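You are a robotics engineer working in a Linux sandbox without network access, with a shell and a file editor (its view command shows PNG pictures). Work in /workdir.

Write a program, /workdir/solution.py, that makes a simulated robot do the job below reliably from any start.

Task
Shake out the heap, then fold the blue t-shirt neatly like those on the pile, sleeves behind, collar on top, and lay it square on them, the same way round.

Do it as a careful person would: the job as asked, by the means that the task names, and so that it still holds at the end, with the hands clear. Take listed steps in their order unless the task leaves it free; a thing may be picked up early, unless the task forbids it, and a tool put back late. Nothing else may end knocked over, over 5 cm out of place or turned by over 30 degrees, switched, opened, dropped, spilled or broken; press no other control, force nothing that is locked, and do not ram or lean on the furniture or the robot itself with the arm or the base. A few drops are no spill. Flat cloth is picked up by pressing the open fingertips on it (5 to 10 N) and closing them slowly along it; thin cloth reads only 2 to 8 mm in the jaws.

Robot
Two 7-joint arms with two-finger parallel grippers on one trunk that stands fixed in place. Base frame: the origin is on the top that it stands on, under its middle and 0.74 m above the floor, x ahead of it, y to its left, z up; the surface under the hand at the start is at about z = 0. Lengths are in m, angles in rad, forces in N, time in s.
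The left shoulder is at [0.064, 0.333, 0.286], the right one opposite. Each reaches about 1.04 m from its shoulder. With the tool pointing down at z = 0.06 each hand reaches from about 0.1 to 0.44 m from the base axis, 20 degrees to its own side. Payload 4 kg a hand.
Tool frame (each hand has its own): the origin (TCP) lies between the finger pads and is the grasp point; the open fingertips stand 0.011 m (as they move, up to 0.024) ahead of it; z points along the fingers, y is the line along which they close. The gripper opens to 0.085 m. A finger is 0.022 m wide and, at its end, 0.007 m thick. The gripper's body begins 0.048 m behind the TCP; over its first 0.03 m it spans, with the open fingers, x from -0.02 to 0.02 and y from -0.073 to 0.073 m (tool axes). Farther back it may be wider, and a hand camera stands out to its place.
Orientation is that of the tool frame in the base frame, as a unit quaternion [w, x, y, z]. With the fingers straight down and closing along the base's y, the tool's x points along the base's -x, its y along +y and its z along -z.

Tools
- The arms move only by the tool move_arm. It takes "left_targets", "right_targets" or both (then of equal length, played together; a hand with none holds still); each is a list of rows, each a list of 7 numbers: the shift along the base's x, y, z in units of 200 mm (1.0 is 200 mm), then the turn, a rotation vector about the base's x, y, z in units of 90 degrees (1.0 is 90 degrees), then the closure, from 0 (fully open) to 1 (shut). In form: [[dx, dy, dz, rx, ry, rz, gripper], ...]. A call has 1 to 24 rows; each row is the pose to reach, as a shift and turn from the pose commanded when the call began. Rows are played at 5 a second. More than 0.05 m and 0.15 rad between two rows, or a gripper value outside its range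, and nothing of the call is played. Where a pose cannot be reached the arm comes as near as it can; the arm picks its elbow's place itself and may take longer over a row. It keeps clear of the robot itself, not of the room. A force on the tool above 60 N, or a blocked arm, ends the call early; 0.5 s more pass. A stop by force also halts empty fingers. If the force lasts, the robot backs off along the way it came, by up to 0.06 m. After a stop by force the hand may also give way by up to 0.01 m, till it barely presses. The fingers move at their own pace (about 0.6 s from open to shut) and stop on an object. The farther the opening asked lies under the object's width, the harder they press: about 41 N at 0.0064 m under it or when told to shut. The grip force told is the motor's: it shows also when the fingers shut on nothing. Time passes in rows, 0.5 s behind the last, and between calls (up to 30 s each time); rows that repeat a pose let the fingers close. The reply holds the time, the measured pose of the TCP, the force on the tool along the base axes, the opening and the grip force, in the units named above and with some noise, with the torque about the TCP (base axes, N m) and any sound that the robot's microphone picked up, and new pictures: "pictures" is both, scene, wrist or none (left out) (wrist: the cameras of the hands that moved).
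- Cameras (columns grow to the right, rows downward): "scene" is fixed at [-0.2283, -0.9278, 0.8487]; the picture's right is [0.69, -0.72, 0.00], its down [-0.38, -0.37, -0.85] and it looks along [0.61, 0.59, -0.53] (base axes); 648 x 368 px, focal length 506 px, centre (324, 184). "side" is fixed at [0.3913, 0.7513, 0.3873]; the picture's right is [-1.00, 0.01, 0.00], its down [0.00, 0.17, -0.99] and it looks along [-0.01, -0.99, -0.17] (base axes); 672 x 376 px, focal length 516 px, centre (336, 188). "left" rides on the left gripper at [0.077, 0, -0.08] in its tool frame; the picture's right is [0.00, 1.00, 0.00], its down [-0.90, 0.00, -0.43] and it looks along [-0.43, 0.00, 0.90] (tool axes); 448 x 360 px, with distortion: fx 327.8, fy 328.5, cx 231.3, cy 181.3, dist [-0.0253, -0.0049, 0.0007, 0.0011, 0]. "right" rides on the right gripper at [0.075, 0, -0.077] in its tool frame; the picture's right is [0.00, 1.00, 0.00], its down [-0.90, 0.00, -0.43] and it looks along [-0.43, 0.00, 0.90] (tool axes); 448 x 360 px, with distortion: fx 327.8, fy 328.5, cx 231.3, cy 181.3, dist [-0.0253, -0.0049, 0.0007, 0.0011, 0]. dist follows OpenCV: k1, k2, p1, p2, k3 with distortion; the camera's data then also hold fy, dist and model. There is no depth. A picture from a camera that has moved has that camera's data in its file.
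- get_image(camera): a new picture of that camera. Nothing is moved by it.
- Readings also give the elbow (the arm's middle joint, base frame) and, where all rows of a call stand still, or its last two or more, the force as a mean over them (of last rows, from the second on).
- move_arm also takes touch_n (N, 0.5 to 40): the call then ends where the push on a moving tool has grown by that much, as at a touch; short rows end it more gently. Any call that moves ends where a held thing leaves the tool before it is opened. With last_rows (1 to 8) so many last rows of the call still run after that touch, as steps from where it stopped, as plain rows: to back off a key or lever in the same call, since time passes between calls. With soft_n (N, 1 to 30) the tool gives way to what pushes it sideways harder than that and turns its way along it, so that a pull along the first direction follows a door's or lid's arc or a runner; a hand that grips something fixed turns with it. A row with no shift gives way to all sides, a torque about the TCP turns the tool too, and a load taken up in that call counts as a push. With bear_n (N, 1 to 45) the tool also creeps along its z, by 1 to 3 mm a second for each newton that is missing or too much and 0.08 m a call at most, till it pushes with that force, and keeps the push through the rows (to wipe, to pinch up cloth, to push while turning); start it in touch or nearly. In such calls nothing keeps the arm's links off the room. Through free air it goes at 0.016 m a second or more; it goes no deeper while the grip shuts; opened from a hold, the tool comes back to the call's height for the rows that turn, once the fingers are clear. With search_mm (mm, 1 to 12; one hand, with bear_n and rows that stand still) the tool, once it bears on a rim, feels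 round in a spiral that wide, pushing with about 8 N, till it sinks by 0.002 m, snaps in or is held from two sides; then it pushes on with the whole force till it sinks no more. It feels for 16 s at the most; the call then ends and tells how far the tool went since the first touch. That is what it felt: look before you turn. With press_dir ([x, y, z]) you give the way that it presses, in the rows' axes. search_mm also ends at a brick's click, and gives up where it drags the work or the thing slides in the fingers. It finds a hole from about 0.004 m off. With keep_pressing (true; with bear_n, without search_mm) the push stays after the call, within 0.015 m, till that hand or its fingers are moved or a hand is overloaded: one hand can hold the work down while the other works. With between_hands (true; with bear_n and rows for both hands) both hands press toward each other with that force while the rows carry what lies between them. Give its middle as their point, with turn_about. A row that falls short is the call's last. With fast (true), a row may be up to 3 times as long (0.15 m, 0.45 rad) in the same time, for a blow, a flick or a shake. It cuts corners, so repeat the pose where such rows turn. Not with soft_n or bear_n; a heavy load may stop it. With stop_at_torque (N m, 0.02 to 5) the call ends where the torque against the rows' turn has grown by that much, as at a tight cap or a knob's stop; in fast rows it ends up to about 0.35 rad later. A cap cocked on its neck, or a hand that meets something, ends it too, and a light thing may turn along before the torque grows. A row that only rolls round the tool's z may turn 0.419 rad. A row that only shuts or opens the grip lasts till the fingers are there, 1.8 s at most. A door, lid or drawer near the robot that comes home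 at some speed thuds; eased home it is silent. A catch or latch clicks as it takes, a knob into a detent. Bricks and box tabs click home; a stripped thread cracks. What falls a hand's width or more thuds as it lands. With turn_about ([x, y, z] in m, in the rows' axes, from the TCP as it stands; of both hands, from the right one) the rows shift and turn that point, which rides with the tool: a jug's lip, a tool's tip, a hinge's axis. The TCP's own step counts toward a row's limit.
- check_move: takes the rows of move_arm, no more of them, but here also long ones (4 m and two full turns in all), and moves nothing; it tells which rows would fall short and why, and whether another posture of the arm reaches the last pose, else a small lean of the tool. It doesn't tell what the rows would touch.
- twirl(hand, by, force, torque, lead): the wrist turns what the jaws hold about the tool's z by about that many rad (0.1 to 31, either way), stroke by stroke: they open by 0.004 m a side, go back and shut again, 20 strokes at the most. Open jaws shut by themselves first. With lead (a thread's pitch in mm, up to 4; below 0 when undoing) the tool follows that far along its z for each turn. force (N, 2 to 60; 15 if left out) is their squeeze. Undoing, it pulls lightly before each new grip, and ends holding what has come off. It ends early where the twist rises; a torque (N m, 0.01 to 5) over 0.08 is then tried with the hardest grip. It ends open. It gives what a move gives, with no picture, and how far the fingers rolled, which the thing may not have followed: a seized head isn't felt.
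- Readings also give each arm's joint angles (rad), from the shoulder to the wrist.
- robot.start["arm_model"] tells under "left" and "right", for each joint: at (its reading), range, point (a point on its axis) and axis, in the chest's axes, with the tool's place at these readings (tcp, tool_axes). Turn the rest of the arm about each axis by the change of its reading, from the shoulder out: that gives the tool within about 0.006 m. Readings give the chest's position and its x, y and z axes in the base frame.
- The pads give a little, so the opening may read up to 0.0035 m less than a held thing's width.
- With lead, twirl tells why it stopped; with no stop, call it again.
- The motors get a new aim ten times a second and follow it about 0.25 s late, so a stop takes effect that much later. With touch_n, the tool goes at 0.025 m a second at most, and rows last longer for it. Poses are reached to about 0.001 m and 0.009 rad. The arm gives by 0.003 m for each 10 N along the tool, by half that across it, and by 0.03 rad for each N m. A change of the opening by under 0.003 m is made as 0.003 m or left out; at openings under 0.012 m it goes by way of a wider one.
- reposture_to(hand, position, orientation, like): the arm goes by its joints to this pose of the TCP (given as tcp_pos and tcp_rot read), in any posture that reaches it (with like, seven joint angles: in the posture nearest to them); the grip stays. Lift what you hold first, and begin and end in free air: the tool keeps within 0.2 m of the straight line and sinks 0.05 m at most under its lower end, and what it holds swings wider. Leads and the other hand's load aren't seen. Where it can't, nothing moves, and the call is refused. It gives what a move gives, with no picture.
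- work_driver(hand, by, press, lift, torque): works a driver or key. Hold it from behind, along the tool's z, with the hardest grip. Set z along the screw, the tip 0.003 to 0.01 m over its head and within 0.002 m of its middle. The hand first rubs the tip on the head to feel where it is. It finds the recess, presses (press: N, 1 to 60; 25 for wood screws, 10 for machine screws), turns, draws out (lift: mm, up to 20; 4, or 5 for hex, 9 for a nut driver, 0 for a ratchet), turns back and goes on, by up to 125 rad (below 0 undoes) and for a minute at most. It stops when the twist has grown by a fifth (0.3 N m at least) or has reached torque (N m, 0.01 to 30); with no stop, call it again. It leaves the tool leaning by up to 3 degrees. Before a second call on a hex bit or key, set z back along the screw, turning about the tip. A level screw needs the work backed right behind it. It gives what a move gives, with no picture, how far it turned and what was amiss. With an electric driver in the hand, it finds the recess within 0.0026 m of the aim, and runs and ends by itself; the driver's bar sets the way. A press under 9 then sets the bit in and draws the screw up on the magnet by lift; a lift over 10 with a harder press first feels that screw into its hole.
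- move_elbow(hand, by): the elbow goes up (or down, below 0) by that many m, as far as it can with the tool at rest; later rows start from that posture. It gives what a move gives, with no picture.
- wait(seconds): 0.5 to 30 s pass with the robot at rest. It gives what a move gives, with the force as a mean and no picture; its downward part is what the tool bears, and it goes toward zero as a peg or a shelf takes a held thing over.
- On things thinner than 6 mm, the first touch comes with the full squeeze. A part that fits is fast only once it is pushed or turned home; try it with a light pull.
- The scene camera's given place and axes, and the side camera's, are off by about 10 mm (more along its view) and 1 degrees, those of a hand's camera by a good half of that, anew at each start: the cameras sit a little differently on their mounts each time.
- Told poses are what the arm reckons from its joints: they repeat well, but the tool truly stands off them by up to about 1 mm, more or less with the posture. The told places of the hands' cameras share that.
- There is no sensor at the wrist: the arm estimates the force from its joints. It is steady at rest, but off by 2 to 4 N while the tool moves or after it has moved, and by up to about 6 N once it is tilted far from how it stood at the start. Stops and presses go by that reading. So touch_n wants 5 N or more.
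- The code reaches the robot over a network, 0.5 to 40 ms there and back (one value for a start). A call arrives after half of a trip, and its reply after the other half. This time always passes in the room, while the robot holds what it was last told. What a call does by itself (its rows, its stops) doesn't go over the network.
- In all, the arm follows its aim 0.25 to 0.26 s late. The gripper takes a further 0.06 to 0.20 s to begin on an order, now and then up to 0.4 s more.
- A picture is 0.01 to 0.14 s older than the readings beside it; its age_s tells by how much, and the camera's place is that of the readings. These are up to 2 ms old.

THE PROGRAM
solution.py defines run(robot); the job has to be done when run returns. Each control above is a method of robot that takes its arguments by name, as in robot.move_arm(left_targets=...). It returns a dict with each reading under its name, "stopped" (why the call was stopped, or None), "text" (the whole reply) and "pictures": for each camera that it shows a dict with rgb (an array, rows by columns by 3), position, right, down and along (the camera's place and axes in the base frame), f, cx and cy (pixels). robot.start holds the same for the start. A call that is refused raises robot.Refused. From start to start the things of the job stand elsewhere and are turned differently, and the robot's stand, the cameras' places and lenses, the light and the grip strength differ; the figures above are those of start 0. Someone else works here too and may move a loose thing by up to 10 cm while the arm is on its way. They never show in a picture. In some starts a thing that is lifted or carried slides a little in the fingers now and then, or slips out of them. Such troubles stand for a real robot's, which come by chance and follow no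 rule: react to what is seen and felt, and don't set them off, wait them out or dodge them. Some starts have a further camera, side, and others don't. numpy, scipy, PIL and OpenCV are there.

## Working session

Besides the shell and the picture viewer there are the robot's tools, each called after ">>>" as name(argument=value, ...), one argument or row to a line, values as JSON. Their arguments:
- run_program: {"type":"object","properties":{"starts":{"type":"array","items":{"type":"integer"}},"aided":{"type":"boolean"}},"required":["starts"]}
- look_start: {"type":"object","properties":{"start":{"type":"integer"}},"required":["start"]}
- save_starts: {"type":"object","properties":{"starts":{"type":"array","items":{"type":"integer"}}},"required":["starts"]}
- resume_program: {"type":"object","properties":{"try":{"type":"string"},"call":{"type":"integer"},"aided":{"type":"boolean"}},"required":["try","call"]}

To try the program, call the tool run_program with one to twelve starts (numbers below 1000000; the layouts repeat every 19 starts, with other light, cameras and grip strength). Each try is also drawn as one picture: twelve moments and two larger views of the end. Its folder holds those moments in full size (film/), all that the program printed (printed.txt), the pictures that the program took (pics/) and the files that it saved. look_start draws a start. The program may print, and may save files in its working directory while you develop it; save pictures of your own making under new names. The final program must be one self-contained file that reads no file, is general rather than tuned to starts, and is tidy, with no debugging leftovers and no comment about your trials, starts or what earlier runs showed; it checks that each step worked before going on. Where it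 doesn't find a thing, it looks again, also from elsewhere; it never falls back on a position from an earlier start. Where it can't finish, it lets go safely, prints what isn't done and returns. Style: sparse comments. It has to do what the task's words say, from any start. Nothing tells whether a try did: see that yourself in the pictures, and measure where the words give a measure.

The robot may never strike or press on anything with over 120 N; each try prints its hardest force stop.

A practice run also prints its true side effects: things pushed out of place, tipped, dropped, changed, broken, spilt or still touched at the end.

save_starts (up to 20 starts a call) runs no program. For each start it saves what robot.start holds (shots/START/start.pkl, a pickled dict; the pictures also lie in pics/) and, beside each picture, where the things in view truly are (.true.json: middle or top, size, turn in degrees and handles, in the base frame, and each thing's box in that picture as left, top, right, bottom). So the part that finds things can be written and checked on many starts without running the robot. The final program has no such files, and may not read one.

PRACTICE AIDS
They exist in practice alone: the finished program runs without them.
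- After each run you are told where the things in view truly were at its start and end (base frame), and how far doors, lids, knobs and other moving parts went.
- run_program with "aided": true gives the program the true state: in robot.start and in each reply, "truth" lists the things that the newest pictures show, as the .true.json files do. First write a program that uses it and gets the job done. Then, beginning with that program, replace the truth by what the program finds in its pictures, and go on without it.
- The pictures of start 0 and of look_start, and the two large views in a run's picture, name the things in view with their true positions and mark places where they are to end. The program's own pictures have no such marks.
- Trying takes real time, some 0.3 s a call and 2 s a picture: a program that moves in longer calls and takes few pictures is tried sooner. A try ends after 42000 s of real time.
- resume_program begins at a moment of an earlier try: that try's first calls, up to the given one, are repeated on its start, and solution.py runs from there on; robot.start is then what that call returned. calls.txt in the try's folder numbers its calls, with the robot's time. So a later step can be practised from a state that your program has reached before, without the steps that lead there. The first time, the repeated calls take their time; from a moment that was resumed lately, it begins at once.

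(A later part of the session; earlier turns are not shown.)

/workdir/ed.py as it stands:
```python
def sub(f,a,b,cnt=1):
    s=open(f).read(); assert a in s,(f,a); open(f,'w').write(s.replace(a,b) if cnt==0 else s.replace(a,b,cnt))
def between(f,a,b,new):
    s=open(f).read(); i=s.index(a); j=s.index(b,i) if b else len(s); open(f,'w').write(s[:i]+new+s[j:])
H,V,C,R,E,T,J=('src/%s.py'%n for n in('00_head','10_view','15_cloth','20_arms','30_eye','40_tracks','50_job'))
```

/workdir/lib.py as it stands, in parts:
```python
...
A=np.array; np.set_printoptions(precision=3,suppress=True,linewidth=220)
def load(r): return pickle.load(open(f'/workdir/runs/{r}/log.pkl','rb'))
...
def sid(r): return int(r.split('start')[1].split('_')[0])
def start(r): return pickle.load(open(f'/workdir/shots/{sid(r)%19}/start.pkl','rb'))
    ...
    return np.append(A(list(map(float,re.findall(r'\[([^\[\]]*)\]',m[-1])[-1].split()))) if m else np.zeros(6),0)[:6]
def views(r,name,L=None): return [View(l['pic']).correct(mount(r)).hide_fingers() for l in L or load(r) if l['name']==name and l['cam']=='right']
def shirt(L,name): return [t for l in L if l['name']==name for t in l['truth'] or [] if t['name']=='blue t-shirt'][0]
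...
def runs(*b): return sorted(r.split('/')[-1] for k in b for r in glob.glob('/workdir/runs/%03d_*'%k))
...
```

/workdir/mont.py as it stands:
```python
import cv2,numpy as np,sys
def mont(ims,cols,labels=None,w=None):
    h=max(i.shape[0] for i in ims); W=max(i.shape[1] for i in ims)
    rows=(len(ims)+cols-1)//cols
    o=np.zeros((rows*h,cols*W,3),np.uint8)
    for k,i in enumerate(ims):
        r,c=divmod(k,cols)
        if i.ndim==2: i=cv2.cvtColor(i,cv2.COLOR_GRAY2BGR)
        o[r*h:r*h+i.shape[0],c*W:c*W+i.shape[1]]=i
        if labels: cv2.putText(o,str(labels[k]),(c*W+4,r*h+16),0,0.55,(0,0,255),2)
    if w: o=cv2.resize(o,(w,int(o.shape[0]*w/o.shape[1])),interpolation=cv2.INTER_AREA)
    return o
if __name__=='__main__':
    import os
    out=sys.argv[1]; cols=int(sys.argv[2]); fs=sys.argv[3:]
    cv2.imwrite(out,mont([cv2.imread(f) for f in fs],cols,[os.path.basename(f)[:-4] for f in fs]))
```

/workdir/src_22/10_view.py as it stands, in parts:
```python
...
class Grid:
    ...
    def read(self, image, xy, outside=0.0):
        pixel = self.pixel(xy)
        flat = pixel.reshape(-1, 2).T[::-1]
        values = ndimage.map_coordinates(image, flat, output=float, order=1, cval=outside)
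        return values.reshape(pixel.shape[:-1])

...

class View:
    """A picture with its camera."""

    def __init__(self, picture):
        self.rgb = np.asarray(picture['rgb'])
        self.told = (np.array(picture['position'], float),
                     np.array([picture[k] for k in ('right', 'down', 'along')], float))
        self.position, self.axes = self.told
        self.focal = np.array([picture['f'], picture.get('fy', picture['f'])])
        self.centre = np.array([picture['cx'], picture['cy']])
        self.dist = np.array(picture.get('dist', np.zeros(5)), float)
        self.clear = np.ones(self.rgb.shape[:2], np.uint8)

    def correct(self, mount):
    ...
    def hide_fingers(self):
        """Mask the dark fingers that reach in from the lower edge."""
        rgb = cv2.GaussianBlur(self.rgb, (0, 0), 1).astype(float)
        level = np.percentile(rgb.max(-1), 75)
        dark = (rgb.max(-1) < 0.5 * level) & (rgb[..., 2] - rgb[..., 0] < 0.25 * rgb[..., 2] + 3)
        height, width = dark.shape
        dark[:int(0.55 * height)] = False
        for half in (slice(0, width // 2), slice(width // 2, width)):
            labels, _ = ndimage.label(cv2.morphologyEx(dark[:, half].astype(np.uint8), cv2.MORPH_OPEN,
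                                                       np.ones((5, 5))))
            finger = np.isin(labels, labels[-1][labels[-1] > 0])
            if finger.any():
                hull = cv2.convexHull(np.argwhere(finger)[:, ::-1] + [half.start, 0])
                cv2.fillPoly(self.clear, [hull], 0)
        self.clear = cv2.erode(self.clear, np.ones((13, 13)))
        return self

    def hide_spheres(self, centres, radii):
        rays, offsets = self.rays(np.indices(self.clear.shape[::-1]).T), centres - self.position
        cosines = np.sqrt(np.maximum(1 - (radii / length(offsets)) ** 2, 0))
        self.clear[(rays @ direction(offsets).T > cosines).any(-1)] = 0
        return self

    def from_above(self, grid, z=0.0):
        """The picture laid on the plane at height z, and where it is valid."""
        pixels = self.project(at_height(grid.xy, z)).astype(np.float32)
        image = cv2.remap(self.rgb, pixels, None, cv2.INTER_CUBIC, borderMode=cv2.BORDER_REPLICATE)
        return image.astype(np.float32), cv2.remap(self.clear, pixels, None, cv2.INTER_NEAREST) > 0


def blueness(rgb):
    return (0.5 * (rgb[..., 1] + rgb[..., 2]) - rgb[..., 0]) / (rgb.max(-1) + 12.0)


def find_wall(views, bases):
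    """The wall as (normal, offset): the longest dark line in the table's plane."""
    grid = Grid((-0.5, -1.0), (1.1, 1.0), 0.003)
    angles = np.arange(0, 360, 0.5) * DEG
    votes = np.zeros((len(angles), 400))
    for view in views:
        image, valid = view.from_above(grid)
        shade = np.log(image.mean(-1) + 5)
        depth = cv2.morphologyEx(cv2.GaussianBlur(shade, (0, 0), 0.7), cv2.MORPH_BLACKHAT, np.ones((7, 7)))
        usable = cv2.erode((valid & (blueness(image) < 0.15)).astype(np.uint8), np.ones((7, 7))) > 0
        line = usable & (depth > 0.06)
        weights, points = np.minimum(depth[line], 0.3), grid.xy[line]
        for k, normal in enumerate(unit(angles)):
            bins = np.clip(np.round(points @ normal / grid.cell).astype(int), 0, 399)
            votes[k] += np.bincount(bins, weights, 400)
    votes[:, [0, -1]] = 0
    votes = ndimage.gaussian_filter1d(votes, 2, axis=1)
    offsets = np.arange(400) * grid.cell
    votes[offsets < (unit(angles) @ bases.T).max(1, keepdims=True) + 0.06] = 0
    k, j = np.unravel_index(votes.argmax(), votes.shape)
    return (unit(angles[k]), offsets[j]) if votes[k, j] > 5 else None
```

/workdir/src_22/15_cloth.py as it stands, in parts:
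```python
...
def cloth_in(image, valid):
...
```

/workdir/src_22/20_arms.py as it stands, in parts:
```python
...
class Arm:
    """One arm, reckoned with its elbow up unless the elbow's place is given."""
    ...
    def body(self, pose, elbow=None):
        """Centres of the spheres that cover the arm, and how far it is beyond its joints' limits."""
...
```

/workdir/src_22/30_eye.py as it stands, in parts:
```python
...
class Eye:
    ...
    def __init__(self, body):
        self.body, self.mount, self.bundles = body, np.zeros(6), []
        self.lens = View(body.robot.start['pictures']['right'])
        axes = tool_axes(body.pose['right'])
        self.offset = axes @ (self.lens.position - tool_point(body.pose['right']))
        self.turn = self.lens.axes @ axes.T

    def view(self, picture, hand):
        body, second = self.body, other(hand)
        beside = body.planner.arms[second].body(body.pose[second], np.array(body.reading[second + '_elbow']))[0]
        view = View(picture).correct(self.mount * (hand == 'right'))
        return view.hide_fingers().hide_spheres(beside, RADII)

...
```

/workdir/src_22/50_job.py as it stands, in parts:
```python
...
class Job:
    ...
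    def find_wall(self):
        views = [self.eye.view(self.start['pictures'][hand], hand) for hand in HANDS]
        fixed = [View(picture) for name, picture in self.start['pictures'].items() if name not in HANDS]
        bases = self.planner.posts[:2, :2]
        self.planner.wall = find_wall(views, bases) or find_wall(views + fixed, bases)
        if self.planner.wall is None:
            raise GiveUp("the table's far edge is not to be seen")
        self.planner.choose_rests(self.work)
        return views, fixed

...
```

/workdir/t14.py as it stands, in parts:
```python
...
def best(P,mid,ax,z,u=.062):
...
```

View /workdir/v/a.png

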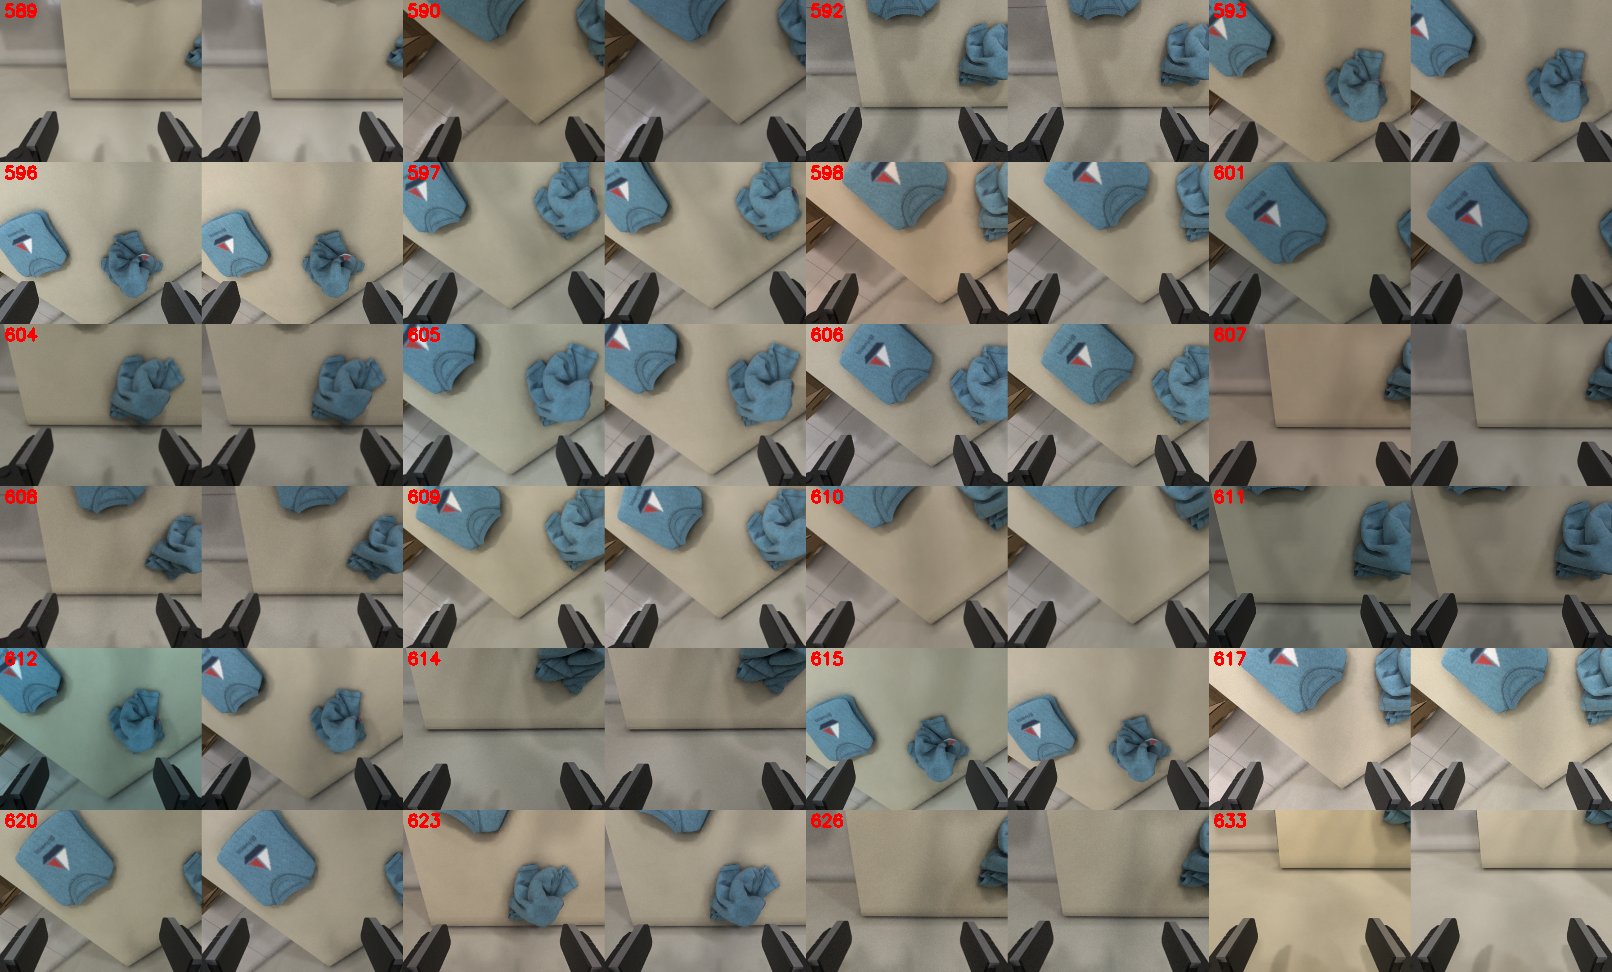

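```bash
cd /workdir; cat > e1.py <<'EOF'
from ed import *
sub(V,'''class View:
    """A picture with its camera."""

    def __init__(self, picture):
        self.rgb = np.asarray(picture['rgb'])
''','''def blueness(rgb):
    return (0.5 * (rgb[..., 1] + rgb[..., 2]) - rgb[..., 0]) / (rgb.max(-1) + 12.0)


def white_balance(picture):
    """Gains that take a camera's colour cast out: the least blue of what it sees is the beige table."""
    rgb = cv2.GaussianBlur(np.asarray(picture['rgb']), (0, 0), 2).reshape(-1, 3).astype(float)
    level = rgb.max(-1)
    rgb = rgb[(level >= 0.5 * np.percentile(level, 75)) & (level <= max(250, np.percentile(level, 30)))]
    ranked = rgb[blueness(rgb).argsort()]
    table = np.median(ranked[len(rgb) // 10:4 * len(rgb) // 10], axis=0) + 1
    return np.array([1.06, 1.0, 0.88]) * table[1] / table


class View:
    """A picture with its camera."""

    def __init__(self, picture, gains=1.0):
        self.rgb = (np.asarray(picture['rgb']) * gains).astype(np.float32)
''')
sub(V,'''def blueness(rgb):
    return (0.5 * (rgb[..., 1] + rgb[..., 2]) - rgb[..., 0]) / (rgb.max(-1) + 12.0)


def find_wall''','def find_wall')
sub(V,'''        image = cv2.remap(self.rgb, pixels, None, cv2.INTER_CUBIC, borderMode=cv2.BORDER_REPLICATE)
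        return image.astype(np.float32), cv2''','''        image = cv2.remap(self.rgb, pixels, None, cv2.INTER_CUBIC, borderMode=cv2.BORDER_REPLICATE)
        return np.maximum(image, 0), cv2''')
sub(V,"rgb = cv2.GaussianBlur(self.rgb, (0, 0), 1).astype(float)","rgb = cv2.GaussianBlur(self.rgb, (0, 0), 1)")
sub(E,'''        self.lens = View(body.robot.start['pictures']['right'])
''','''        pictures = body.robot.start['pictures']
        self.gains = {name: white_balance(picture) for name, picture in pictures.items()}
        self.lens = View(pictures['right'])
''')
sub(E,"view = View(picture).correct","view = View(picture, self.gains[hand]).correct")
sub(J,"fixed = [View(picture) for name,","fixed = [View(picture, self.eye.gains[name]) for name,")
sub('lib.py',"def views(r,name,L=None): return [View(l['pic']).correct","def gains(r,c='right'): return white_balance(dict(rgb=cv2.imread(f'/workdir/runs/{r}/pics/000_{c}.png')[...,::-1].copy()))\ndef views(r,name,L=None): return [View(l['pic'],gains(r)).correct")
EOF
python3 e1.py
cat > t61.py <<'EOF'
exec(open('lib.py').read())
ims=[];labs=[]
for r in runs(14,15,22):
    L=load(r); out=[]
    for c in('right','left','scene','side'):
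        if not os.path.exists(f'runs/{r}/pics/000_{c}.png'): continue
        G=gains(r,c); P=[l['pic'] for l in L if l['cam']==c][:8] or [dict(rgb=cv2.imread(f'runs/{r}/pics/000_{c}.png')[...,::-1])]
        b=np.concatenate([(lambda im: blueness(im)[im.max(-1)>60])(cv2.GaussianBlur((p['rgb']*G).astype('f4'),(0,0),1.5)) for p in P])
        h,e=np.histogram(b,np.arange(-.3,.5,.01)); 
        out.append('%s tab %.2f cl %.2f mid %.3f'%(c[:2],e[h[:30].argmax()],e[45+h[45:].argmax()],((b>.08)&(b<.18)).mean()))
    print(r,'%2d'%(sid(r)%19),' | '.join(out))
EOF
python3 t61.py
```

```text
014_start570  0 ri tab -0.10 cl 0.27 mid 0.006 | le tab -0.08 cl 0.29 mid 0.007 | sc tab -0.04 cl 0.26 mid 0.000 | si tab -0.09 cl 0.27 mid 0.004
014_start571  1 ri tab -0.11 cl 0.27 mid 0.011 | le tab -0.11 cl 0.27 mid 0.012 | sc tab -0.03 cl 0.28 mid 0.001 | si tab -0.10 cl 0.23 mid 0.004
014_start572  2 ri tab -0.11 cl 0.28 mid 0.010 | le tab -0.10 cl 0.28 mid 0.011 | sc tab -0.08 cl 0.27 mid 0.001 | si tab -0.08 cl 0.25 mid 0.005
014_start573  3 ri tab -0.11 cl 0.28 mid 0.009 | le tab -0.11 cl 0.28 mid 0.010 | sc tab -0.10 cl 0.26 mid 0.003 | si tab -0.10 cl 0.25 mid 0.002
014_start574  4 ri tab -0.11 cl 0.28 mid 0.007 | le tab -0.11 cl 0.28 mid 0.012 | sc tab -0.13 cl 0.27 mid 0.002 | si tab -0.09 cl 0.27 mid 0.001
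014_start577  7 ri tab -0.11 cl 0.28 mid 0.007 | le tab -0.10 cl 0.28 mid 0.008 | sc tab -0.07 cl 0.27 mid 0.004 | si tab -0.08 cl 0.24 mid 0.006
014_start579  9 ri tab -0.11 cl 0.27 mid 0.008 | le tab -0.11 cl 0.28 mid 0.011 | sc tab -0.08 cl 0.25 mid 0.003 | si tab -0.10 cl 0.23 mid 0.002
014_start582 12 ri tab -0.10 cl 0.28 mid 0.006 | le tab -0.11 cl 0.28 mid 0.011 | sc tab -0.07 cl 0.27 mid 0.001 | si tab -0.08 cl 0.28 mid 0.001
014_start585 15 ri tab -0.11 cl 0.28 mid 0.005 | le tab -0.09 cl 0.28 mid 0.009 | sc tab -0.09 cl 0.25 mid 0.002 | si tab -0.09 cl 0.22 mid 0.004
014_start586 16 ri tab -0.11 cl 0.28 mid 0.007 | le tab -0.10 cl 0.28 mid 0.010 | sc tab -0.08 cl 0.24 mid 0.004 | si tab -0.10 cl 0.26 mid 0.003
014_start587 17 ri tab -0.12 cl 0.27 mid 0.011 | le tab -0.09 cl 0.28 mid 0.011 | sc tab -0.09 cl 0.26 mid 0.003 | si tab -0.09 cl 0.27 mid 0.004
014_start588 18 ri tab -0.11 cl 0.28 mid 0.005 | le tab -0.10 cl 0.28 mid 0.008 | sc tab -0.07 cl 0.27 mid 0.001 | si tab -0.10 cl 0.26 mid 0.001
015_start589  0 ri tab -0.11 cl 0.28 mid 0.006 | le tab -0.09 cl 0.28 mid 0.008 | sc tab -0.08 cl 0.26 mid 0.001 | si tab -0.09 cl 0.24 mid 0.003
015_start590  1 ri tab -0.11 cl 0.27 mid 0.009 | le tab -0.11 cl 0.28 mid 0.010 | sc tab -0.08 cl 0.26 mid 0.003 | si tab -0.10 cl 0.26 mid 0.002
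015_start592  3 ri tab -0.11 cl 0.28 mid 0.009 | le tab -0.11 cl 0.28 mid 0.010 | sc tab -0.08 cl 0.26 mid 0.011 | si tab -0.10 cl 0.25 mid 0.002
015_start593  4 ri tab -0.11 cl 0.28 mid 0.007 | le tab -0.10 cl 0.28 mid 0.012 | sc tab -0.08 cl 0.27 mid 0.004 | si tab -0.09 cl 0.25 mid 0.004
015_start596  7 ri tab -0.11 cl 0.28 mid 0.007 | le tab -0.10 cl 0.28 mid 0.008 | sc tab -0.07 cl 0.27 mid 0.001 | si tab -0.10 cl 0.27 mid 0.002
015_start597  8 ri tab -0.11 cl 0.27 mid 0.008 | le tab -0.12 cl 0.28 mid 0.009 | sc tab -0.11 cl 0.27 mid 0.002 | si tab -0.08 cl 0.25 mid 0.006
015_start598  9 ri tab -0.11 cl 0.27 mid 0.010 | le tab -0.12 cl 0.27 mid 0.012 | sc tab -0.02 cl 0.26 mid 0.001 | si tab -0.08 cl 0.25 mid 0.007
015_start601 12 ri tab -0.11 cl 0.28 mid 0.006 | le tab -0.11 cl 0.28 mid 0.011 | sc tab -0.07 cl 0.20 mid 0.001 | si tab -0.08 cl 0.27 mid 0.002
015_start604 15 ri tab -0.11 cl 0.28 mid 0.006 | le tab -0.09 cl 0.28 mid 0.010 | sc tab -0.09 cl 0.23 mid 0.000 | si tab -0.09 cl 0.25 mid 0.004
015_start605 16 ri tab -0.11 cl 0.28 mid 0.008 | le tab -0.12 cl 0.27 mid 0.012 | sc tab -0.07 cl 0.17 mid 0.002 | si tab -0.10 cl 0.27 mid 0.008
015_start606 17 ri tab -0.11 cl 0.27 mid 0.010 | le tab -0.12 cl 0.27 mid 0.009 | sc tab -0.08 cl 0.25 mid 0.008 | si tab -0.09 cl 0.26 mid 0.004
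015_start607 18 ri tab -0.11 cl 0.28 mid 0.006 | le tab -0.09 cl 0.28 mid 0.008 | sc tab -0.09 cl 0.23 mid 0.000 | si tab -0.10 cl 0.21 mid 0.003
022_start608  0 ri tab -0.11 cl 0.27 mid 0.007 | le tab -0.11 cl 0.28 mid 0.013 | sc tab -0.10 cl 0.26 mid 0.001 | si tab -0.07 cl 0.25 mid 0.010
022_start609  1 ri tab -0.11 cl 0.27 mid 0.010 | le tab -0.12 cl 0.27 mid 0.010 | sc tab -0.09 cl 0.26 mid 0.002 | si tab -0.07 cl 0.23 mid 0.011
022_start610  2 ri tab -0.10 cl 0.27 mid 0.009 | le tab -0.12 cl 0.27 mid 0.013 | sc tab -0.01 cl 0.26 mid 0.002 | si tab -0.08 cl 0.24 mid 0.007
022_start611  3 ri tab -0.11 cl 0.28 mid 0.009 | le tab -0.10 cl 0.28 mid 0.010 | sc tab -0.11 cl 0.27 mid 0.009 | si tab -0.08 cl 0.27 mid 0.001
022_start612  4 ri tab -0.10 cl 0.29 mid 0.005 | le tab -0.07 cl 0.27 mid 0.003 | sc tab -0.08 cl 0.27 mid 0.002 | si tab -0.09 cl 0.26 mid 0.002
022_start614  6 ri tab -0.10 cl 0.28 mid 0.007 | le tab -0.09 cl 0.28 mid 0.007 | sc tab -0.07 cl 0.27 mid 0.001 | si tab -0.10 cl 0.27 mid 0.005
022_start615  7 ri tab -0.10 cl 0.28 mid 0.008 | le tab -0.11 cl 0.27 mid 0.009 | sc tab -0.07 cl 0.15 mid 0.004 | si tab -0.09 cl 0.24 mid 0.004
022_start617  9 ri tab -0.11 cl 0.27 mid 0.011 | le tab -0.12 cl 0.27 mid 0.013 | sc tab -0.08 cl 0.27 mid 0.002 | si tab -0.09 cl 0.23 mid 0.005
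022_start620 12 ri tab -0.10 cl 0.28 mid 0.006 | le tab -0.11 cl 0.28 mid 0.013 | sc tab -0.08 cl 0.27 mid 0.001 | si tab -0.07 cl 0.25 mid 0.005
022_start623 15 ri tab -0.10 cl 0.28 mid 0.006 | le tab -0.09 cl 0.28 mid 0.010 | sc tab -0.08 cl 0.25 mid 0.002 | si tab -0.09 cl 0.27 mid 0.001
022_start626 18 ri tab -0.10 cl 0.28 mid 0.006 | le tab -0.09 cl 0.28 mid 0.007 | sc tab -0.04 cl 0.27 mid 0.000 | si tab -0.10 cl 0.24 mid 0.005
022_start633  6 ri tab -0.11 cl 0.26 mid 0.009 | le tab -0.10 cl 0.27 mid 0.012 | sc tab -0.09 cl 0.25 mid 0.006 | si tab -0.09 cl 0.26 mid 0.006
```

```bash
cd /workdir; cat > t62.py <<'EOF'
exec(open('lib.py').read())
out=[]
for r in runs(14,15,22):
    L=load(r); G={c:gains(r,c) for c in('left','right')}; best=(0,None)
    for l in L:
        if l['cam'] not in G: continue
        v=View(l['pic'],G[l['cam']]).hide_fingers(); b=blueness(cv2.GaussianBlur(v.rgb,(0,0),1.5))
        m=cv2.morphologyEx(((b>.07)&(b<.17)&(v.clear>0)).astype('u1'),cv2.MORPH_OPEN,np.ones((7,7)))
        if m.sum()>best[0]:
            im=np.clip(v.rgb,0,255).astype('u1')[...,::-1].copy(); cv2.drawContours(im,cv2.findContours(m,1,1)[0],-1,(0,0,255),1); best=(m.sum(),im,r[9:]+l['name']+l['cam'][0])
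    if best[1] is not None: out.append(best)
out.sort(key=lambda o:-int(o[0])); print([(int(o[0]),o[2]) for o in out])
cv2.imwrite('v/a.png',mont([o[1] for o in out[:8]],4,[o[2] for o in out[:8]],w=1400))
EOF
python3 t62.py
```

```text
[(8445, '614chkl'), (7712, '633chkl'), (7669, '586s1_6r'), (4626, '606s1_4r'), (4534, '588surveyr'), (3602, '609s1_3r'), (3208, '590downr'), (3118, '572s1r'), (3049, '601side0r'), (2726, '585s2r'), (2494, '617s2r'), (2303, '597s2r'), (2219, '620side0r'), (2162, '611side0r'), (2159, '615s2r'), (2122, '582side0r'), (2108, '577s1_14r'), (2052, '589s2r'), (1940, '593side0r'), (1889, '574s2r'), (1838, '623s2r'), (1707, '571s1r'), (1697, '612heapr'), (1680, '570s2r'), (1601, '592s2r'), (1456, '573s2r'), (1370, '626s2r'), (1266, '598s2r'), (1140, '607s2r'), (1059, '608s2r'), (949, '605s1r'), (796, '587side0r'), (785, '596s2r'), (581, '610s2r'), (233, '604s2r'), (225, '579chkl')]
```

View /workdir/v/a.png

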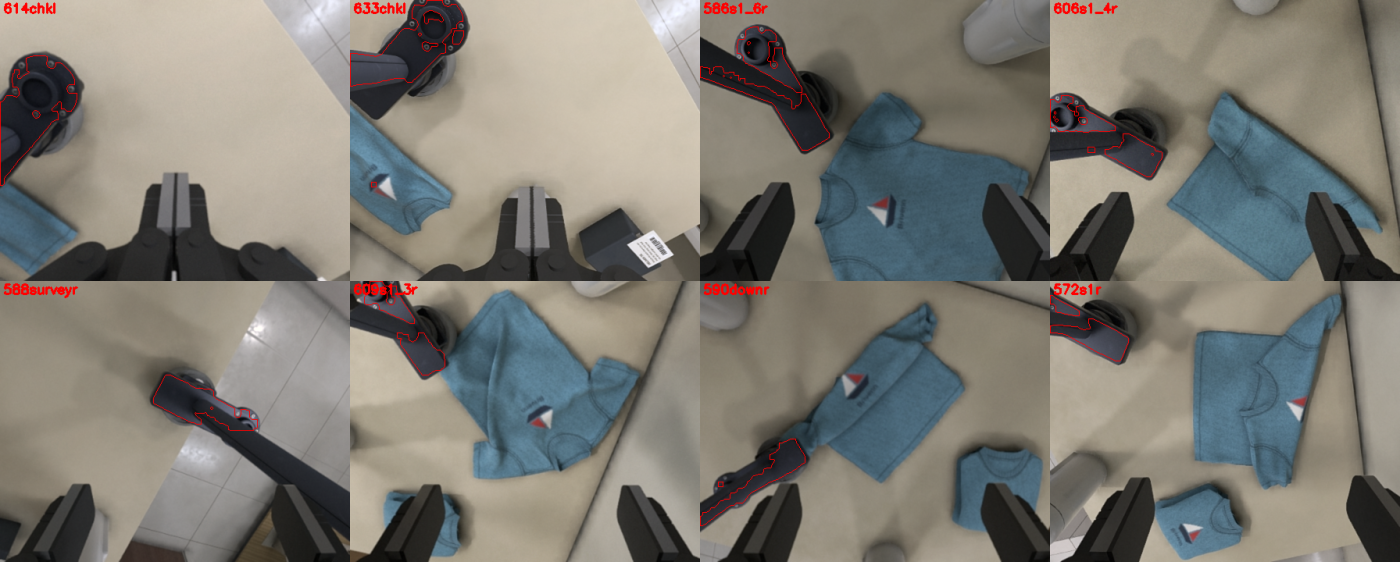

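```bash
cd /workdir; cat > t63.py <<'EOF'
exec(open('lib.py').read())
ims=[]
for r,name in [('014_start586','s1_6'),('015_start606','s1_4'),('022_start609','s1_3'),('015_start590','down'),('022_start617','s2'),('022_start620','side0'),('022_start611','side0'),('015_start601','side0')]:
    L=load(r); G=gains(r); best=(-1,)
    for l in L:
        if l['cam']!='right' or l['name']!=name: continue
        v=View(l['pic'],G).hide_fingers(); b=blueness(cv2.GaussianBlur(v.rgb,(0,0),1.5))
        m=cv2.morphologyEx(((b>.04)&(b<.17)&(v.clear>0)).astype('u1'),cv2.MORPH_OPEN,np.ones((7,7)))
        if m.sum()>best[0]: best=(int(m.sum()),v,b,m,l)
    _,v,b,m,l=best
    print(r,np.percentile(b[m>0],[10,50,90,99]),np.median(v.rgb[m>0],0))
    im=np.clip(v.rgb,0,255).astype('u1')[...,::-1].copy(); c=cloth_in(v.rgb,v.clear>0)
    cv2.drawContours(im,cv2.findContours(c.astype('u1'),1,1)[0],-1,(0,0,255),1)
    arm=Arm(start(r),'right'); el=A(l['read']['right_elbow']); C=np.linspace(arm.shoulder,el,5); 
    v2=View(l['pic'],G).hide_spheres(C,np.full(5,.06)); cv2.drawContours(im,cv2.findContours(1-v2.clear,1,1)[0],-1,(0,255,0),1)
    ims.append(im)
cv2.imwrite('v/a.png',mont(ims,4,w=1500))
EOF
python3 t63.py
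```

```text
014_start586 [0.058 0.084 0.098 0.108] [28.521 30.    34.718]
015_start606 [0.052 0.08  0.09  0.102] [48.626 50.    58.196]
022_start609 [0.056 0.076 0.086 0.114] [49.467 51.    57.976]
015_start590 [0.052 0.082 0.093 0.137] [37.115 39.    44.98 ]
022_start617 [0.056 0.08  0.094 0.102] [51.242 53.    61.173]
022_start620 [0.072 0.103 0.111 0.119] [44.071 47.    55.503]
022_start611 [0.067 0.091 0.096 0.104] [51.5   54.    62.584]
015_start601 [0.067 0.099 0.116 0.131] [29.984 31.    37.987]
```

View /workdir/v/a.png

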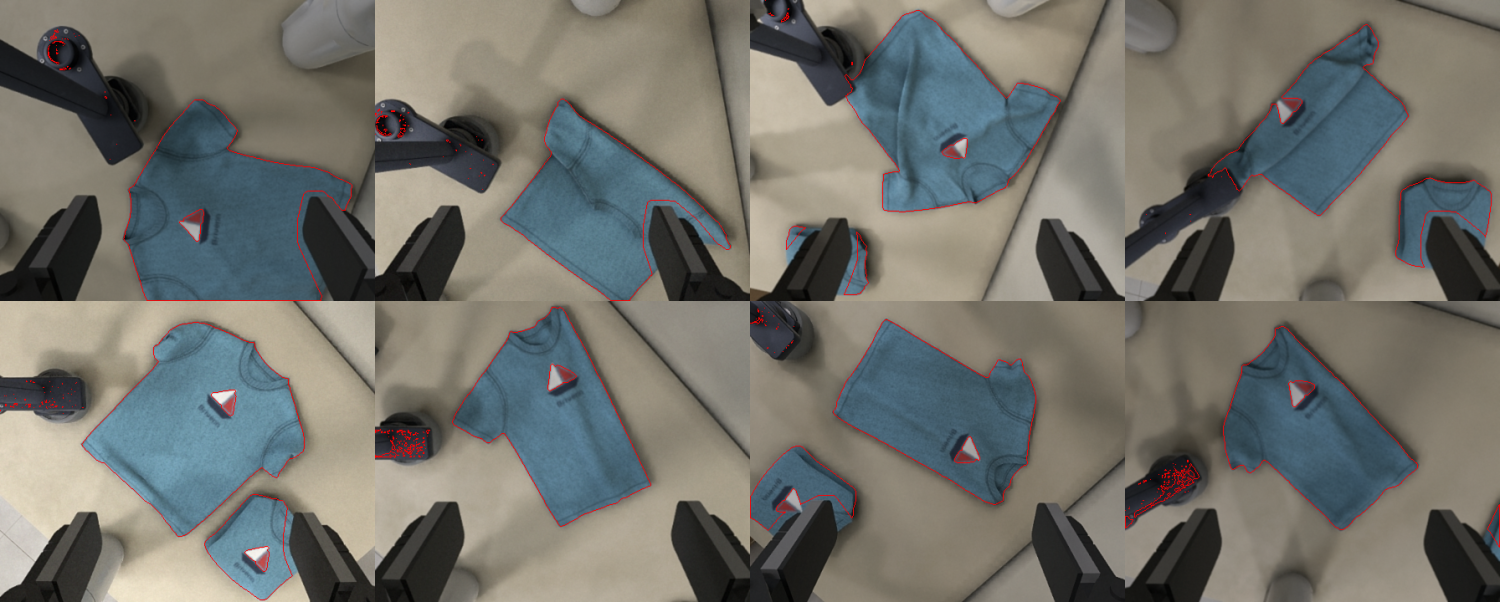

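```bash
cd /workdir; cat t54.py t55.py t56.py t34.py t41.py; python3 t55.py 2>&1 | tail -50
```

```text
from lib import *
from t22 import sh,frames
np.set_printoptions(precision=0)
for r in sys.argv[1:]:
    L=load(r); F=frames(r); rows=A([.02,.1,.186,.27,.33])
    if len(F)<3: continue
    f=F[2]; S=sh(views(r,'side1',L),f.at(0,.19),.01,logpile(r)); l,rr=S.sides(f,rows)
    T=shirt(L,'side1') if L[-1]['truth'] is not None else None
    C=calls(r); 
    w=[l_ for l_ in open(f'runs/{r}/log.txt').read().split('ACTION end')[1].split('\n') if ' r1 ' in l_ and 'w0.00' in l_ and '0.02' in l_]
    print(r[:3],r[9:],'L',l*1e3,'R',rr*1e3,'W',(l+rr)*1e3,'own',(f.local(A(T['own_corners'])[:,:2])*1e3).round().astype(int).tolist() if T else '',re.findall(r'w0.00\d\d',w[0]) if w else '')
from lib import *
from t22 import sh,frames
np.set_printoptions(precision=0)
for r in sys.argv[1:]:
    L=load(r); F=frames(r)
    if len(F)<3: continue
    out=[]
    for name,f in(('s2',F[0]),('side0',F[1]),('side1',F[2])):
        T=shirt(L,name); q=(f.local(A(T['own_corners'])[:,:2])*1e3).round().astype(int)
        S=sh(views(r,name,L),f.at(0,.19),.008,logpile(r)); l,rr=S.sides(f,A([.03,.15]))
        out.append('%s hem %4d %4d sl %4d %4d edge %4d %4d'%(name,*q[:,0],l[0]*1e3,-rr[0]*1e3))
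    print(r[:3],r[9:],'%2d'%(sid(r)%19),' | '.join(out))
from lib import *
S=start('x_start0'); print(A(S['arm_model']['right']['range']).T)
for r in runs(15,22):
    C=calls(r); q=A([[c[2][h+'_joint angles'][2] for h in HANDS] for c in C]); m=np.abs(q).max(1)
    print(r,sid(r)%19,len(C),'rep',sum(c[0]=='reposture_to' for c in C),'>1.0',(m>1).sum(),'>1.3',(m>1.3).sum(),'>1.6',(m>1.6).sum(),'max %.1f'%m.max(), 'refused',open(f'runs/{r}/log.txt').read().count('REFUSED'),'short',open(f'runs/{r}/log.txt').read().count('out of reach'))
from lib import *
from t22 import sh
np.set_printoptions(precision=0)
ims=[];lab=[]
for r in sys.argv[1:]:
    L=load(r); P=logpile(r); V=views(r,'end',L)
    T=[t for l in L if l['name']=='end' for t in l['truth'] or [] if t['name']=='blue t-shirt']
    f=lambda q:(P.local(A(q)[...,:2])*1000).round().astype(int).tolist()
    S=sh(V,P.origin,.06); l,rr=S.sides(P,A([-.08,-.04,0,.04,.07])); lg=S.print_centre(P.origin,.08)
    print(r[:3],r[9:],'L',l*1e3,'R',rr*1e3,'W',(l+rr)*1e3,'ends',S.ends(P,-.1,.1)*1e3,'print',f(lg) if lg is not None else None,*(('own',f(T[-1]['own_corners']),'top',T[-1]['top_z']) if T else ()))
    M=A([-across(P.axis),P.axis]); c=P.origin
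    for v in V[:2]:
        g=Grid((-.15,-.15),(.15,.15),.001); g.xy=c+g.xy@M
        im,ok=v.from_above(g,.06); im=np.ascontiguousarray(np.clip(im,0,255).astype('u1')[::-1,:,::-1])
        cv2.rectangle(im,(60,50),(240,250),(0,255,255),1); ims.append(im); lab.append(r[:3]+' '+r[9:])
cv2.imwrite('v/a.png',mont(ims,6,lab))
from lib import *
from t22 import sh
np.set_printoptions(precision=0)
for r in sys.argv[1:]:
    L=load(r); P=logpile(r); V=views(r,'end',L)
    if not V: continue
    S=sh(V,P.origin,.06); q=P.local(S.points); lg=S.print_centre(P.origin,.08)
    lo,l2,h2,hi=np.percentile(q,[.05,2,98,99.95],axis=0)*1e3
    rect=cv2.minAreaRect(q.astype('f4')); 
    print(r[:3],r[9:],'size',hi-lo,'lo',lo,'hi',hi,'out',l2-lo,hi-h2,'fill %.2f %.2f'%(len(q)*4/np.prod(hi-lo),len(q)*4e-6/np.prod(rect[1])),'turn %.1f'%((rect[2]+45)%90-45),'print',P.local(lg)*1e3 if lg is not None else None)
for r in sys.argv[1:4]:
    L=load(r); P=logpile(r); S=sh(views(r,'pile',L),P.origin,.03);q=P.local(S.points)
    lo,l2,h2,hi=np.percentile(q,[.05,2,98,99.95],axis=0)*1e3; print('pile size',hi-lo,'out',l2-lo,hi-h2,'fill %.2f'%(len(q)*4/np.prod(hi-lo)),P.local(S.print_centre(P.origin,.08))*1e3)
```

```bash
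cd /workdir; cat t22.py | head -20; R="$(ls runs | grep ^022 | grep -v 612) 021_start589 015_start589"; python3 t55.py $R 2>&1 | tail -50;  python3 t54.py $R | cut -c1-200; python3 t41.py $R; python3 t56.py
```

```text
from lib import *
np.set_printoptions(precision=0)
def sh(V,c,z,P=None):
    S=Shape(V,Grid.around(c,.3,.002),z)
    if P: S.without(P.at(*((PILE_HALF+.012)*[[1,1],[1,-1],[-1,-1],[-1,1]]).T))
    return S.keep(S.patches(S.mask,.006)[0])
def frames(r):
    return [Frame(A(list(map(float,m[1].split()))),unit(float(m[2])*DEG)) for l in open(f'runs/{r}/log.txt') for m in [re.match(r'FRAME \[(.*)\] (\S+)',l)] if m]
if __name__=='__main__':
  for r in sys.argv[1:]:
    L=load(r); P=pile(L,r); F=frames(r); rows=A([.02,.1,.186,.27,.33])
    if len(F)<3: continue
    print(r)
    for name,f in(('side0',F[1]),('side1',F[2])):
        S=sh(views(r,name,L),f.at(0,.19),.01,P); l,rr=S.sides(f,rows); print('  ',name,'L',l*1e3,'R',rr*1e3,'W',(l+rr)*1e3,'ends',S.ends(f,-.07,-.03)*1e3,S.ends(f,.03,.07)*1e3)
    V=views(r,'end',L)
    if V:
        S=sh(V,P.origin,.055); l,rr=S.sides(P,A([-.08,-.04,0,.04,.07])); print('   end   L',l*1e3,'R',rr*1e3,'W',(l+rr)*1e3,'ends',S.ends(P,-.02,.02)*1e3,S.ends(P,-.1,.1)*1e3,'print',P.local(S.print_centre(P.origin,.08))*1e3)
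022 608  0 s2 hem  131 -142 sl -155  174 edge  144 -140 | side0 hem  139  -13 sl   20  199 edge  147  -59 | side1 hem   52  -30 sl    0   29 edge   75  -74
022 609  1 s2 hem  148 -141 sl -178  153 edge  144 -142 | side0 hem  150    3 sl   13  173 edge  145  -63 | side1 hem   18  -15 sl  -11   21 edge   75  -76
022 610  2 s2 hem  141 -133 sl -162  167 edge  140 -142 | side0 hem  146  -20 sl   28  187 edge  143  -67 | side1 hem   33  -20 sl   10   16 edge   82  -72
022 611  3 s2 hem  141 -134 sl -149  160 edge  143 -144 | side0 hem  145   -2 sl    5  190 edge  145  -67 | side1 hem   14  -27 sl  -24   22 edge   70  -79
022 614  6 s2 hem  145 -130 sl -148  132 edge  138 -139 | side0 hem  151   10 sl    4  125 edge  146  -61 | side1 hem   27   -5 sl  -18   16 edge   76  -65
022 615  7 s2 hem  147 -124 sl -151  163 edge  143 -143 | side0 hem  149  -15 sl    7  189 edge  144  -66 | side1 hem   20  -34 sl  -19   28 edge   72  -83
022 617  9 s2 hem  143 -138 sl -150  168 edge  142 -143 | side0 hem  146    2 sl    9  192 edge  146  -60 | side1 hem   18  -25 sl  -17   19 edge   75  -77
022 620 12 s2 hem  146 -128 sl -157  219 edge  141 -141 | side0 hem  147   11 sl   17  220 edge  144  -60 | side1 hem   23  -14 sl   -7   19 edge   73  -76
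022 623 15 s2 hem  148 -134 sl -158  152 edge  141 -141 | side0 hem  151    4 sl    2  173 edge  145  -64 | side1 hem   20  -17 sl  -18   28 edge   79  -75
022 626 18 s2 hem  144 -132 sl -156  166 edge  143 -143 | side0 hem  147   -9 sl   27  192 edge  145  -63 | side1 hem   50  -10 sl   16   51 edge   78  -70
022 633  6 s2 hem  146 -143 sl -145  158 edge  141 -140 | side0 hem  147  -18 sl   34  185 edge  140  -71 | side1 hem   36  -42 sl    9   30 edge   81  -84
015 589  0 s2 hem  148 -139 sl -169  149 edge  146 -144 | side0 hem  151    2 sl   32  158 edge  148  -63 | side1 hem   19   -3 sl    8   25 edge   69  -67
022 608 L [74. 71. 71. 70. 71.] R [73. 76. 77. 77. 76.] W [148. 147. 148. 147. 147.] own [[52, 10], [-30, 7], [0, 279], [29, 305]] 
022 609 L [76. 77. 75. 75. 78.] R [76. 77. 78. 77. 76.] W [152. 153. 153. 152. 153.] own [[18, 4], [-15, 5], [-11, 286], [21, 307]] ['w0.0071', 'w0.0075']
022 610 L [82. 83. 83. 82. 87.] R [72. 71. 73. 72. 71.] W [153. 154. 156. 155. 158.] own [[33, 7], [-20, 14], [10, 311], [16, 309]] ['w0.0069', 'w0.0073']
022 611 L [70. 72. 70. 69. 72.] R [80. 77. 77. 77. 74.] W [150. 149. 147. 147. 146.] own [[14, -1], [-27, 6], [-24, 283], [22, 291]] ['w0.0086', 'w0.0086']
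022 614 L [76. 75. 78. 77. 80.] R [66. 69. 70. 73. 73.] W [142. 144. 148. 150. 152.] own [[27, 6], [-5, 8], [-18, 285], [16, 315]] ['w0.0064']
022 615 L [72. 72. 71. 72. 73.] R [85. 77. 77. 78. 77.] W [158. 149. 148. 150. 150.] own [[20, 0], [-34, 16], [-19, 288], [28, 300]] ['w0.0056', 'w0.0064']
022 617 L [75. 76. 75. 74. 77.] R [78. 76. 74. 76. 74.] W [153. 152. 149. 150. 152.] own [[18, 0], [-25, 6], [-17, 278], [19, 303]] ['w0.0062', 'w0.0062']
022 620 L [74. 74. 72. 72. 72.] R [77. 76. 75. 75. 74.] W [150. 150. 147. 147. 146.] own [[23, 2], [-14, 4], [-7, 287], [19, 306]] ['w0.0068', 'w0.0076']
022 623 L [79. 80. 78. 77. 79.] R [75. 73. 73. 72. 69.] W [154. 153. 151. 149. 148.] own [[20, 4], [-17, 3], [-18, 284], [28, 300]] ['w0.0080', 'w0.0076']
022 626 L [79. 81. 78. 80. 77.] R [71. 70. 71. 69. 66.] W [149. 151. 149. 149. 143.] own [[50, -2], [-10, 6], [16, 281], [51, 294]] ['w0.0068', 'w0.0065']
022 633 L [80. 77. 76. 73. 75.] R [84. 85. 82. 83. 82.] W [164. 162. 158. 156. 156.] own [[36, 1], [-42, 8], [9, 290], [30, 301]] ['w0.0040']
015 589 L [70. 69. 71. 74. 77.] R [67. 71. 75. 77. 77.] W [136. 141. 146. 151. 155.] own [[19, 9], [-3, 14], [8, 292], [25, 307]] ['w0.0064', 'w0.0064']
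022 608 size [176. 194.] lo [ -97. -101.] hi [79. 93.] out [10.  6.] [ 6. 10.] fill 0.89 0.88 turn -1.0 print [ -3. -13.]
022 609 size [171. 200.] lo [ -85. -103.] hi [86. 97.] out [7. 6.] [9. 9.] fill 0.90 0.89 turn -1.6 print [-3. -8.]
022 610 size [181. 200.] lo [ -83. -103.] hi [98. 97.] out [6. 6.] [ 9. 11.] fill 0.89 0.89 turn -2.3 print [-6. -7.]
022 611 size [173. 200.] lo [ -93. -107.] hi [80. 93.] out [9. 8.] [ 6. 10.] fill 0.89 0.88 turn -0.5 print [ -1. -16.]
022 615 size [175. 194.] lo [-83. -99.] hi [91. 94.] out [6. 5.] [ 9. 10.] fill 0.91 0.89 turn -2.4 print [  6. -10.]
022 617 size [166. 196.] lo [-85. -98.] hi [81. 98.] out [6. 5.] [ 7. 10.] fill 0.92 0.92 turn 1.2 print [-3. -6.]
022 620 size [166. 192.] lo [-83. -96.] hi [83. 96.] out [6. 5.] [ 6. 10.] fill 0.92 0.91 turn 1.0 print [-4. -8.]
022 623 size [164. 194.] lo [ -82. -101.] hi [82. 93.] out [5. 6.] [ 8. 11.] fill 0.91 0.91 turn -3.8 print [ -6. -13.]
022 626 size [188. 203.] lo [ -80. -107.] hi [108.  95.] out [5. 5.] [14. 14.] fill 0.84 0.84 turn -6.3 print [  1. -16.]
022 633 size [188. 198.] lo [-95. -91.] hi [ 93. 107.] out [13.  9.] [13.  9.] fill 0.80 0.80 turn -9.3 print [ -3. -12.]
[[-3.054 -2.199 -3.054  0.035 -3.054 -2.042 -3.054]
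 [ 3.054  2.199  3.054  2.531  3.054  2.042  3.054]]
015_start589 0 66 rep 4 >1.0 0 >1.3 0 >1.6 0 max 0.9 refused 0 short 0
015_start590 1 74 rep 9 >1.0 1 >1.3 0 >1.6 0 max 1.0 refused 1 short 4
015_start592 3 72 rep 6 >1.0 1 >1.3 0 >1.6 0 max 1.1 refused 0 short 0
015_start593 4 62 rep 1 >1.0 1 >1.3 0 >1.6 0 max 1.3 refused 0 short 0
015_start596 7 89 rep 7 >1.0 1 >1.3 0 >1.6 0 max 1.1 refused 0 short 0
015_start597 8 76 rep 10 >1.0 3 >1.3 1 >1.6 0 max 1.5 refused 0 short 0
015_start598 9 66 rep 5 >1.0 2 >1.3 0 >1.6 0 max 1.2 refused 0 short 0
015_start601 12 74 rep 5 >1.0 3 >1.3 1 >1.6 0 max 1.5 refused 0 short 0
015_start604 15 70 rep 7 >1.0 2 >1.3 1 >1.6 0 max 1.6 refused 0 short 0
015_start605 16 65 rep 3 >1.0 0 >1.3 0 >1.6 0 max 0.8 refused 0 short 0
015_start606 17 137 rep 19 >1.0 0 >1.3 0 >1.6 0 max 0.8 refused 0 short 4
015_start607 18 84 rep 10 >1.0 2 >1.3 0 >1.6 0 max 1.1 refused 0 short 0
022_start608 0 67 rep 5 >1.0 0 >1.3 0 >1.6 0 max 1.0 refused 0 short 0
022_start609 1 125 rep 6 >1.0 2 >1.3 2 >1.6 1 max 1.7 refused 0 short 0
022_start610 2 67 rep 4 >1.0 0 >1.3 0 >1.6 0 max 0.8 refused 0 short 0
022_start611 3 72 rep 5 >1.0 0 >1.3 0 >1.6 0 max 1.0 refused 0 short 0
022_start612 4 126 rep 10 >1.0 6 >1.3 0 >1.6 0 max 1.2 refused 0 short 0
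022_start614 6 227 rep 82 >1.0 76 >1.3 65 >1.6 64 max 2.7 refused 40 short 7
022_start615 7 74 rep 8 >1.0 3 >1.3 0 >1.6 0 max 1.1 refused 0 short 0
022_start617 9 65 rep 3 >1.0 1 >1.3 0 >1.6 0 max 1.1 refused 0 short 0
022_start620 12 71 rep 6 >1.0 0 >1.3 0 >1.6 0 max 0.8 refused 0 short 0
022_start623 15 73 rep 6 >1.0 0 >1.3 0 >1.6 0 max 0.9 refused 0 short 0
022_start626 18 77 rep 11 >1.0 3 >1.3 1 >1.6 0 max 1.3 refused 0 short 0
022_start633 6 183 rep 40 >1.0 14 >1.3 8 >1.6 7 max 2.7 refused 0 short 0[ WARN:0@1.525] global loadsave.cpp:275 findDecoder imread_('/workdir/runs/021_start589/pics/000_right.png'): can't open/read file: check file path/integrity
Traceback (most recent call last):
  File "/workdir/t41.py", line 5, in <module>
    L=load(r); P=logpile(r); V=views(r,'end',L)
                               ~~~~~^^^^^^^^^^^
  File "/workdir/lib.py", line 16, in views
    def views(r,name,L=None): return [View(l['pic'],gains(r)).correct(mount(r)).hide_fingers() for l in L or load(r) if l['name']==name and l['cam']=='right']
                                                    ~~~~~^^^
  File "/workdir/lib.py", line 15, in gains
    def gains(r,c='right'): return white_balance(dict(rgb=cv2.imread(f'/workdir/runs/{r}/pics/000_{c}.png')[...,::-1].copy()))
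                                                          ~~~~~~~~~~~~~~~~~~~~~~~~~~~~~~~~~~~~~~~~~~~~~~~~~^^^^^^^^^^
TypeError: 'NoneType' object is not subscriptable
```

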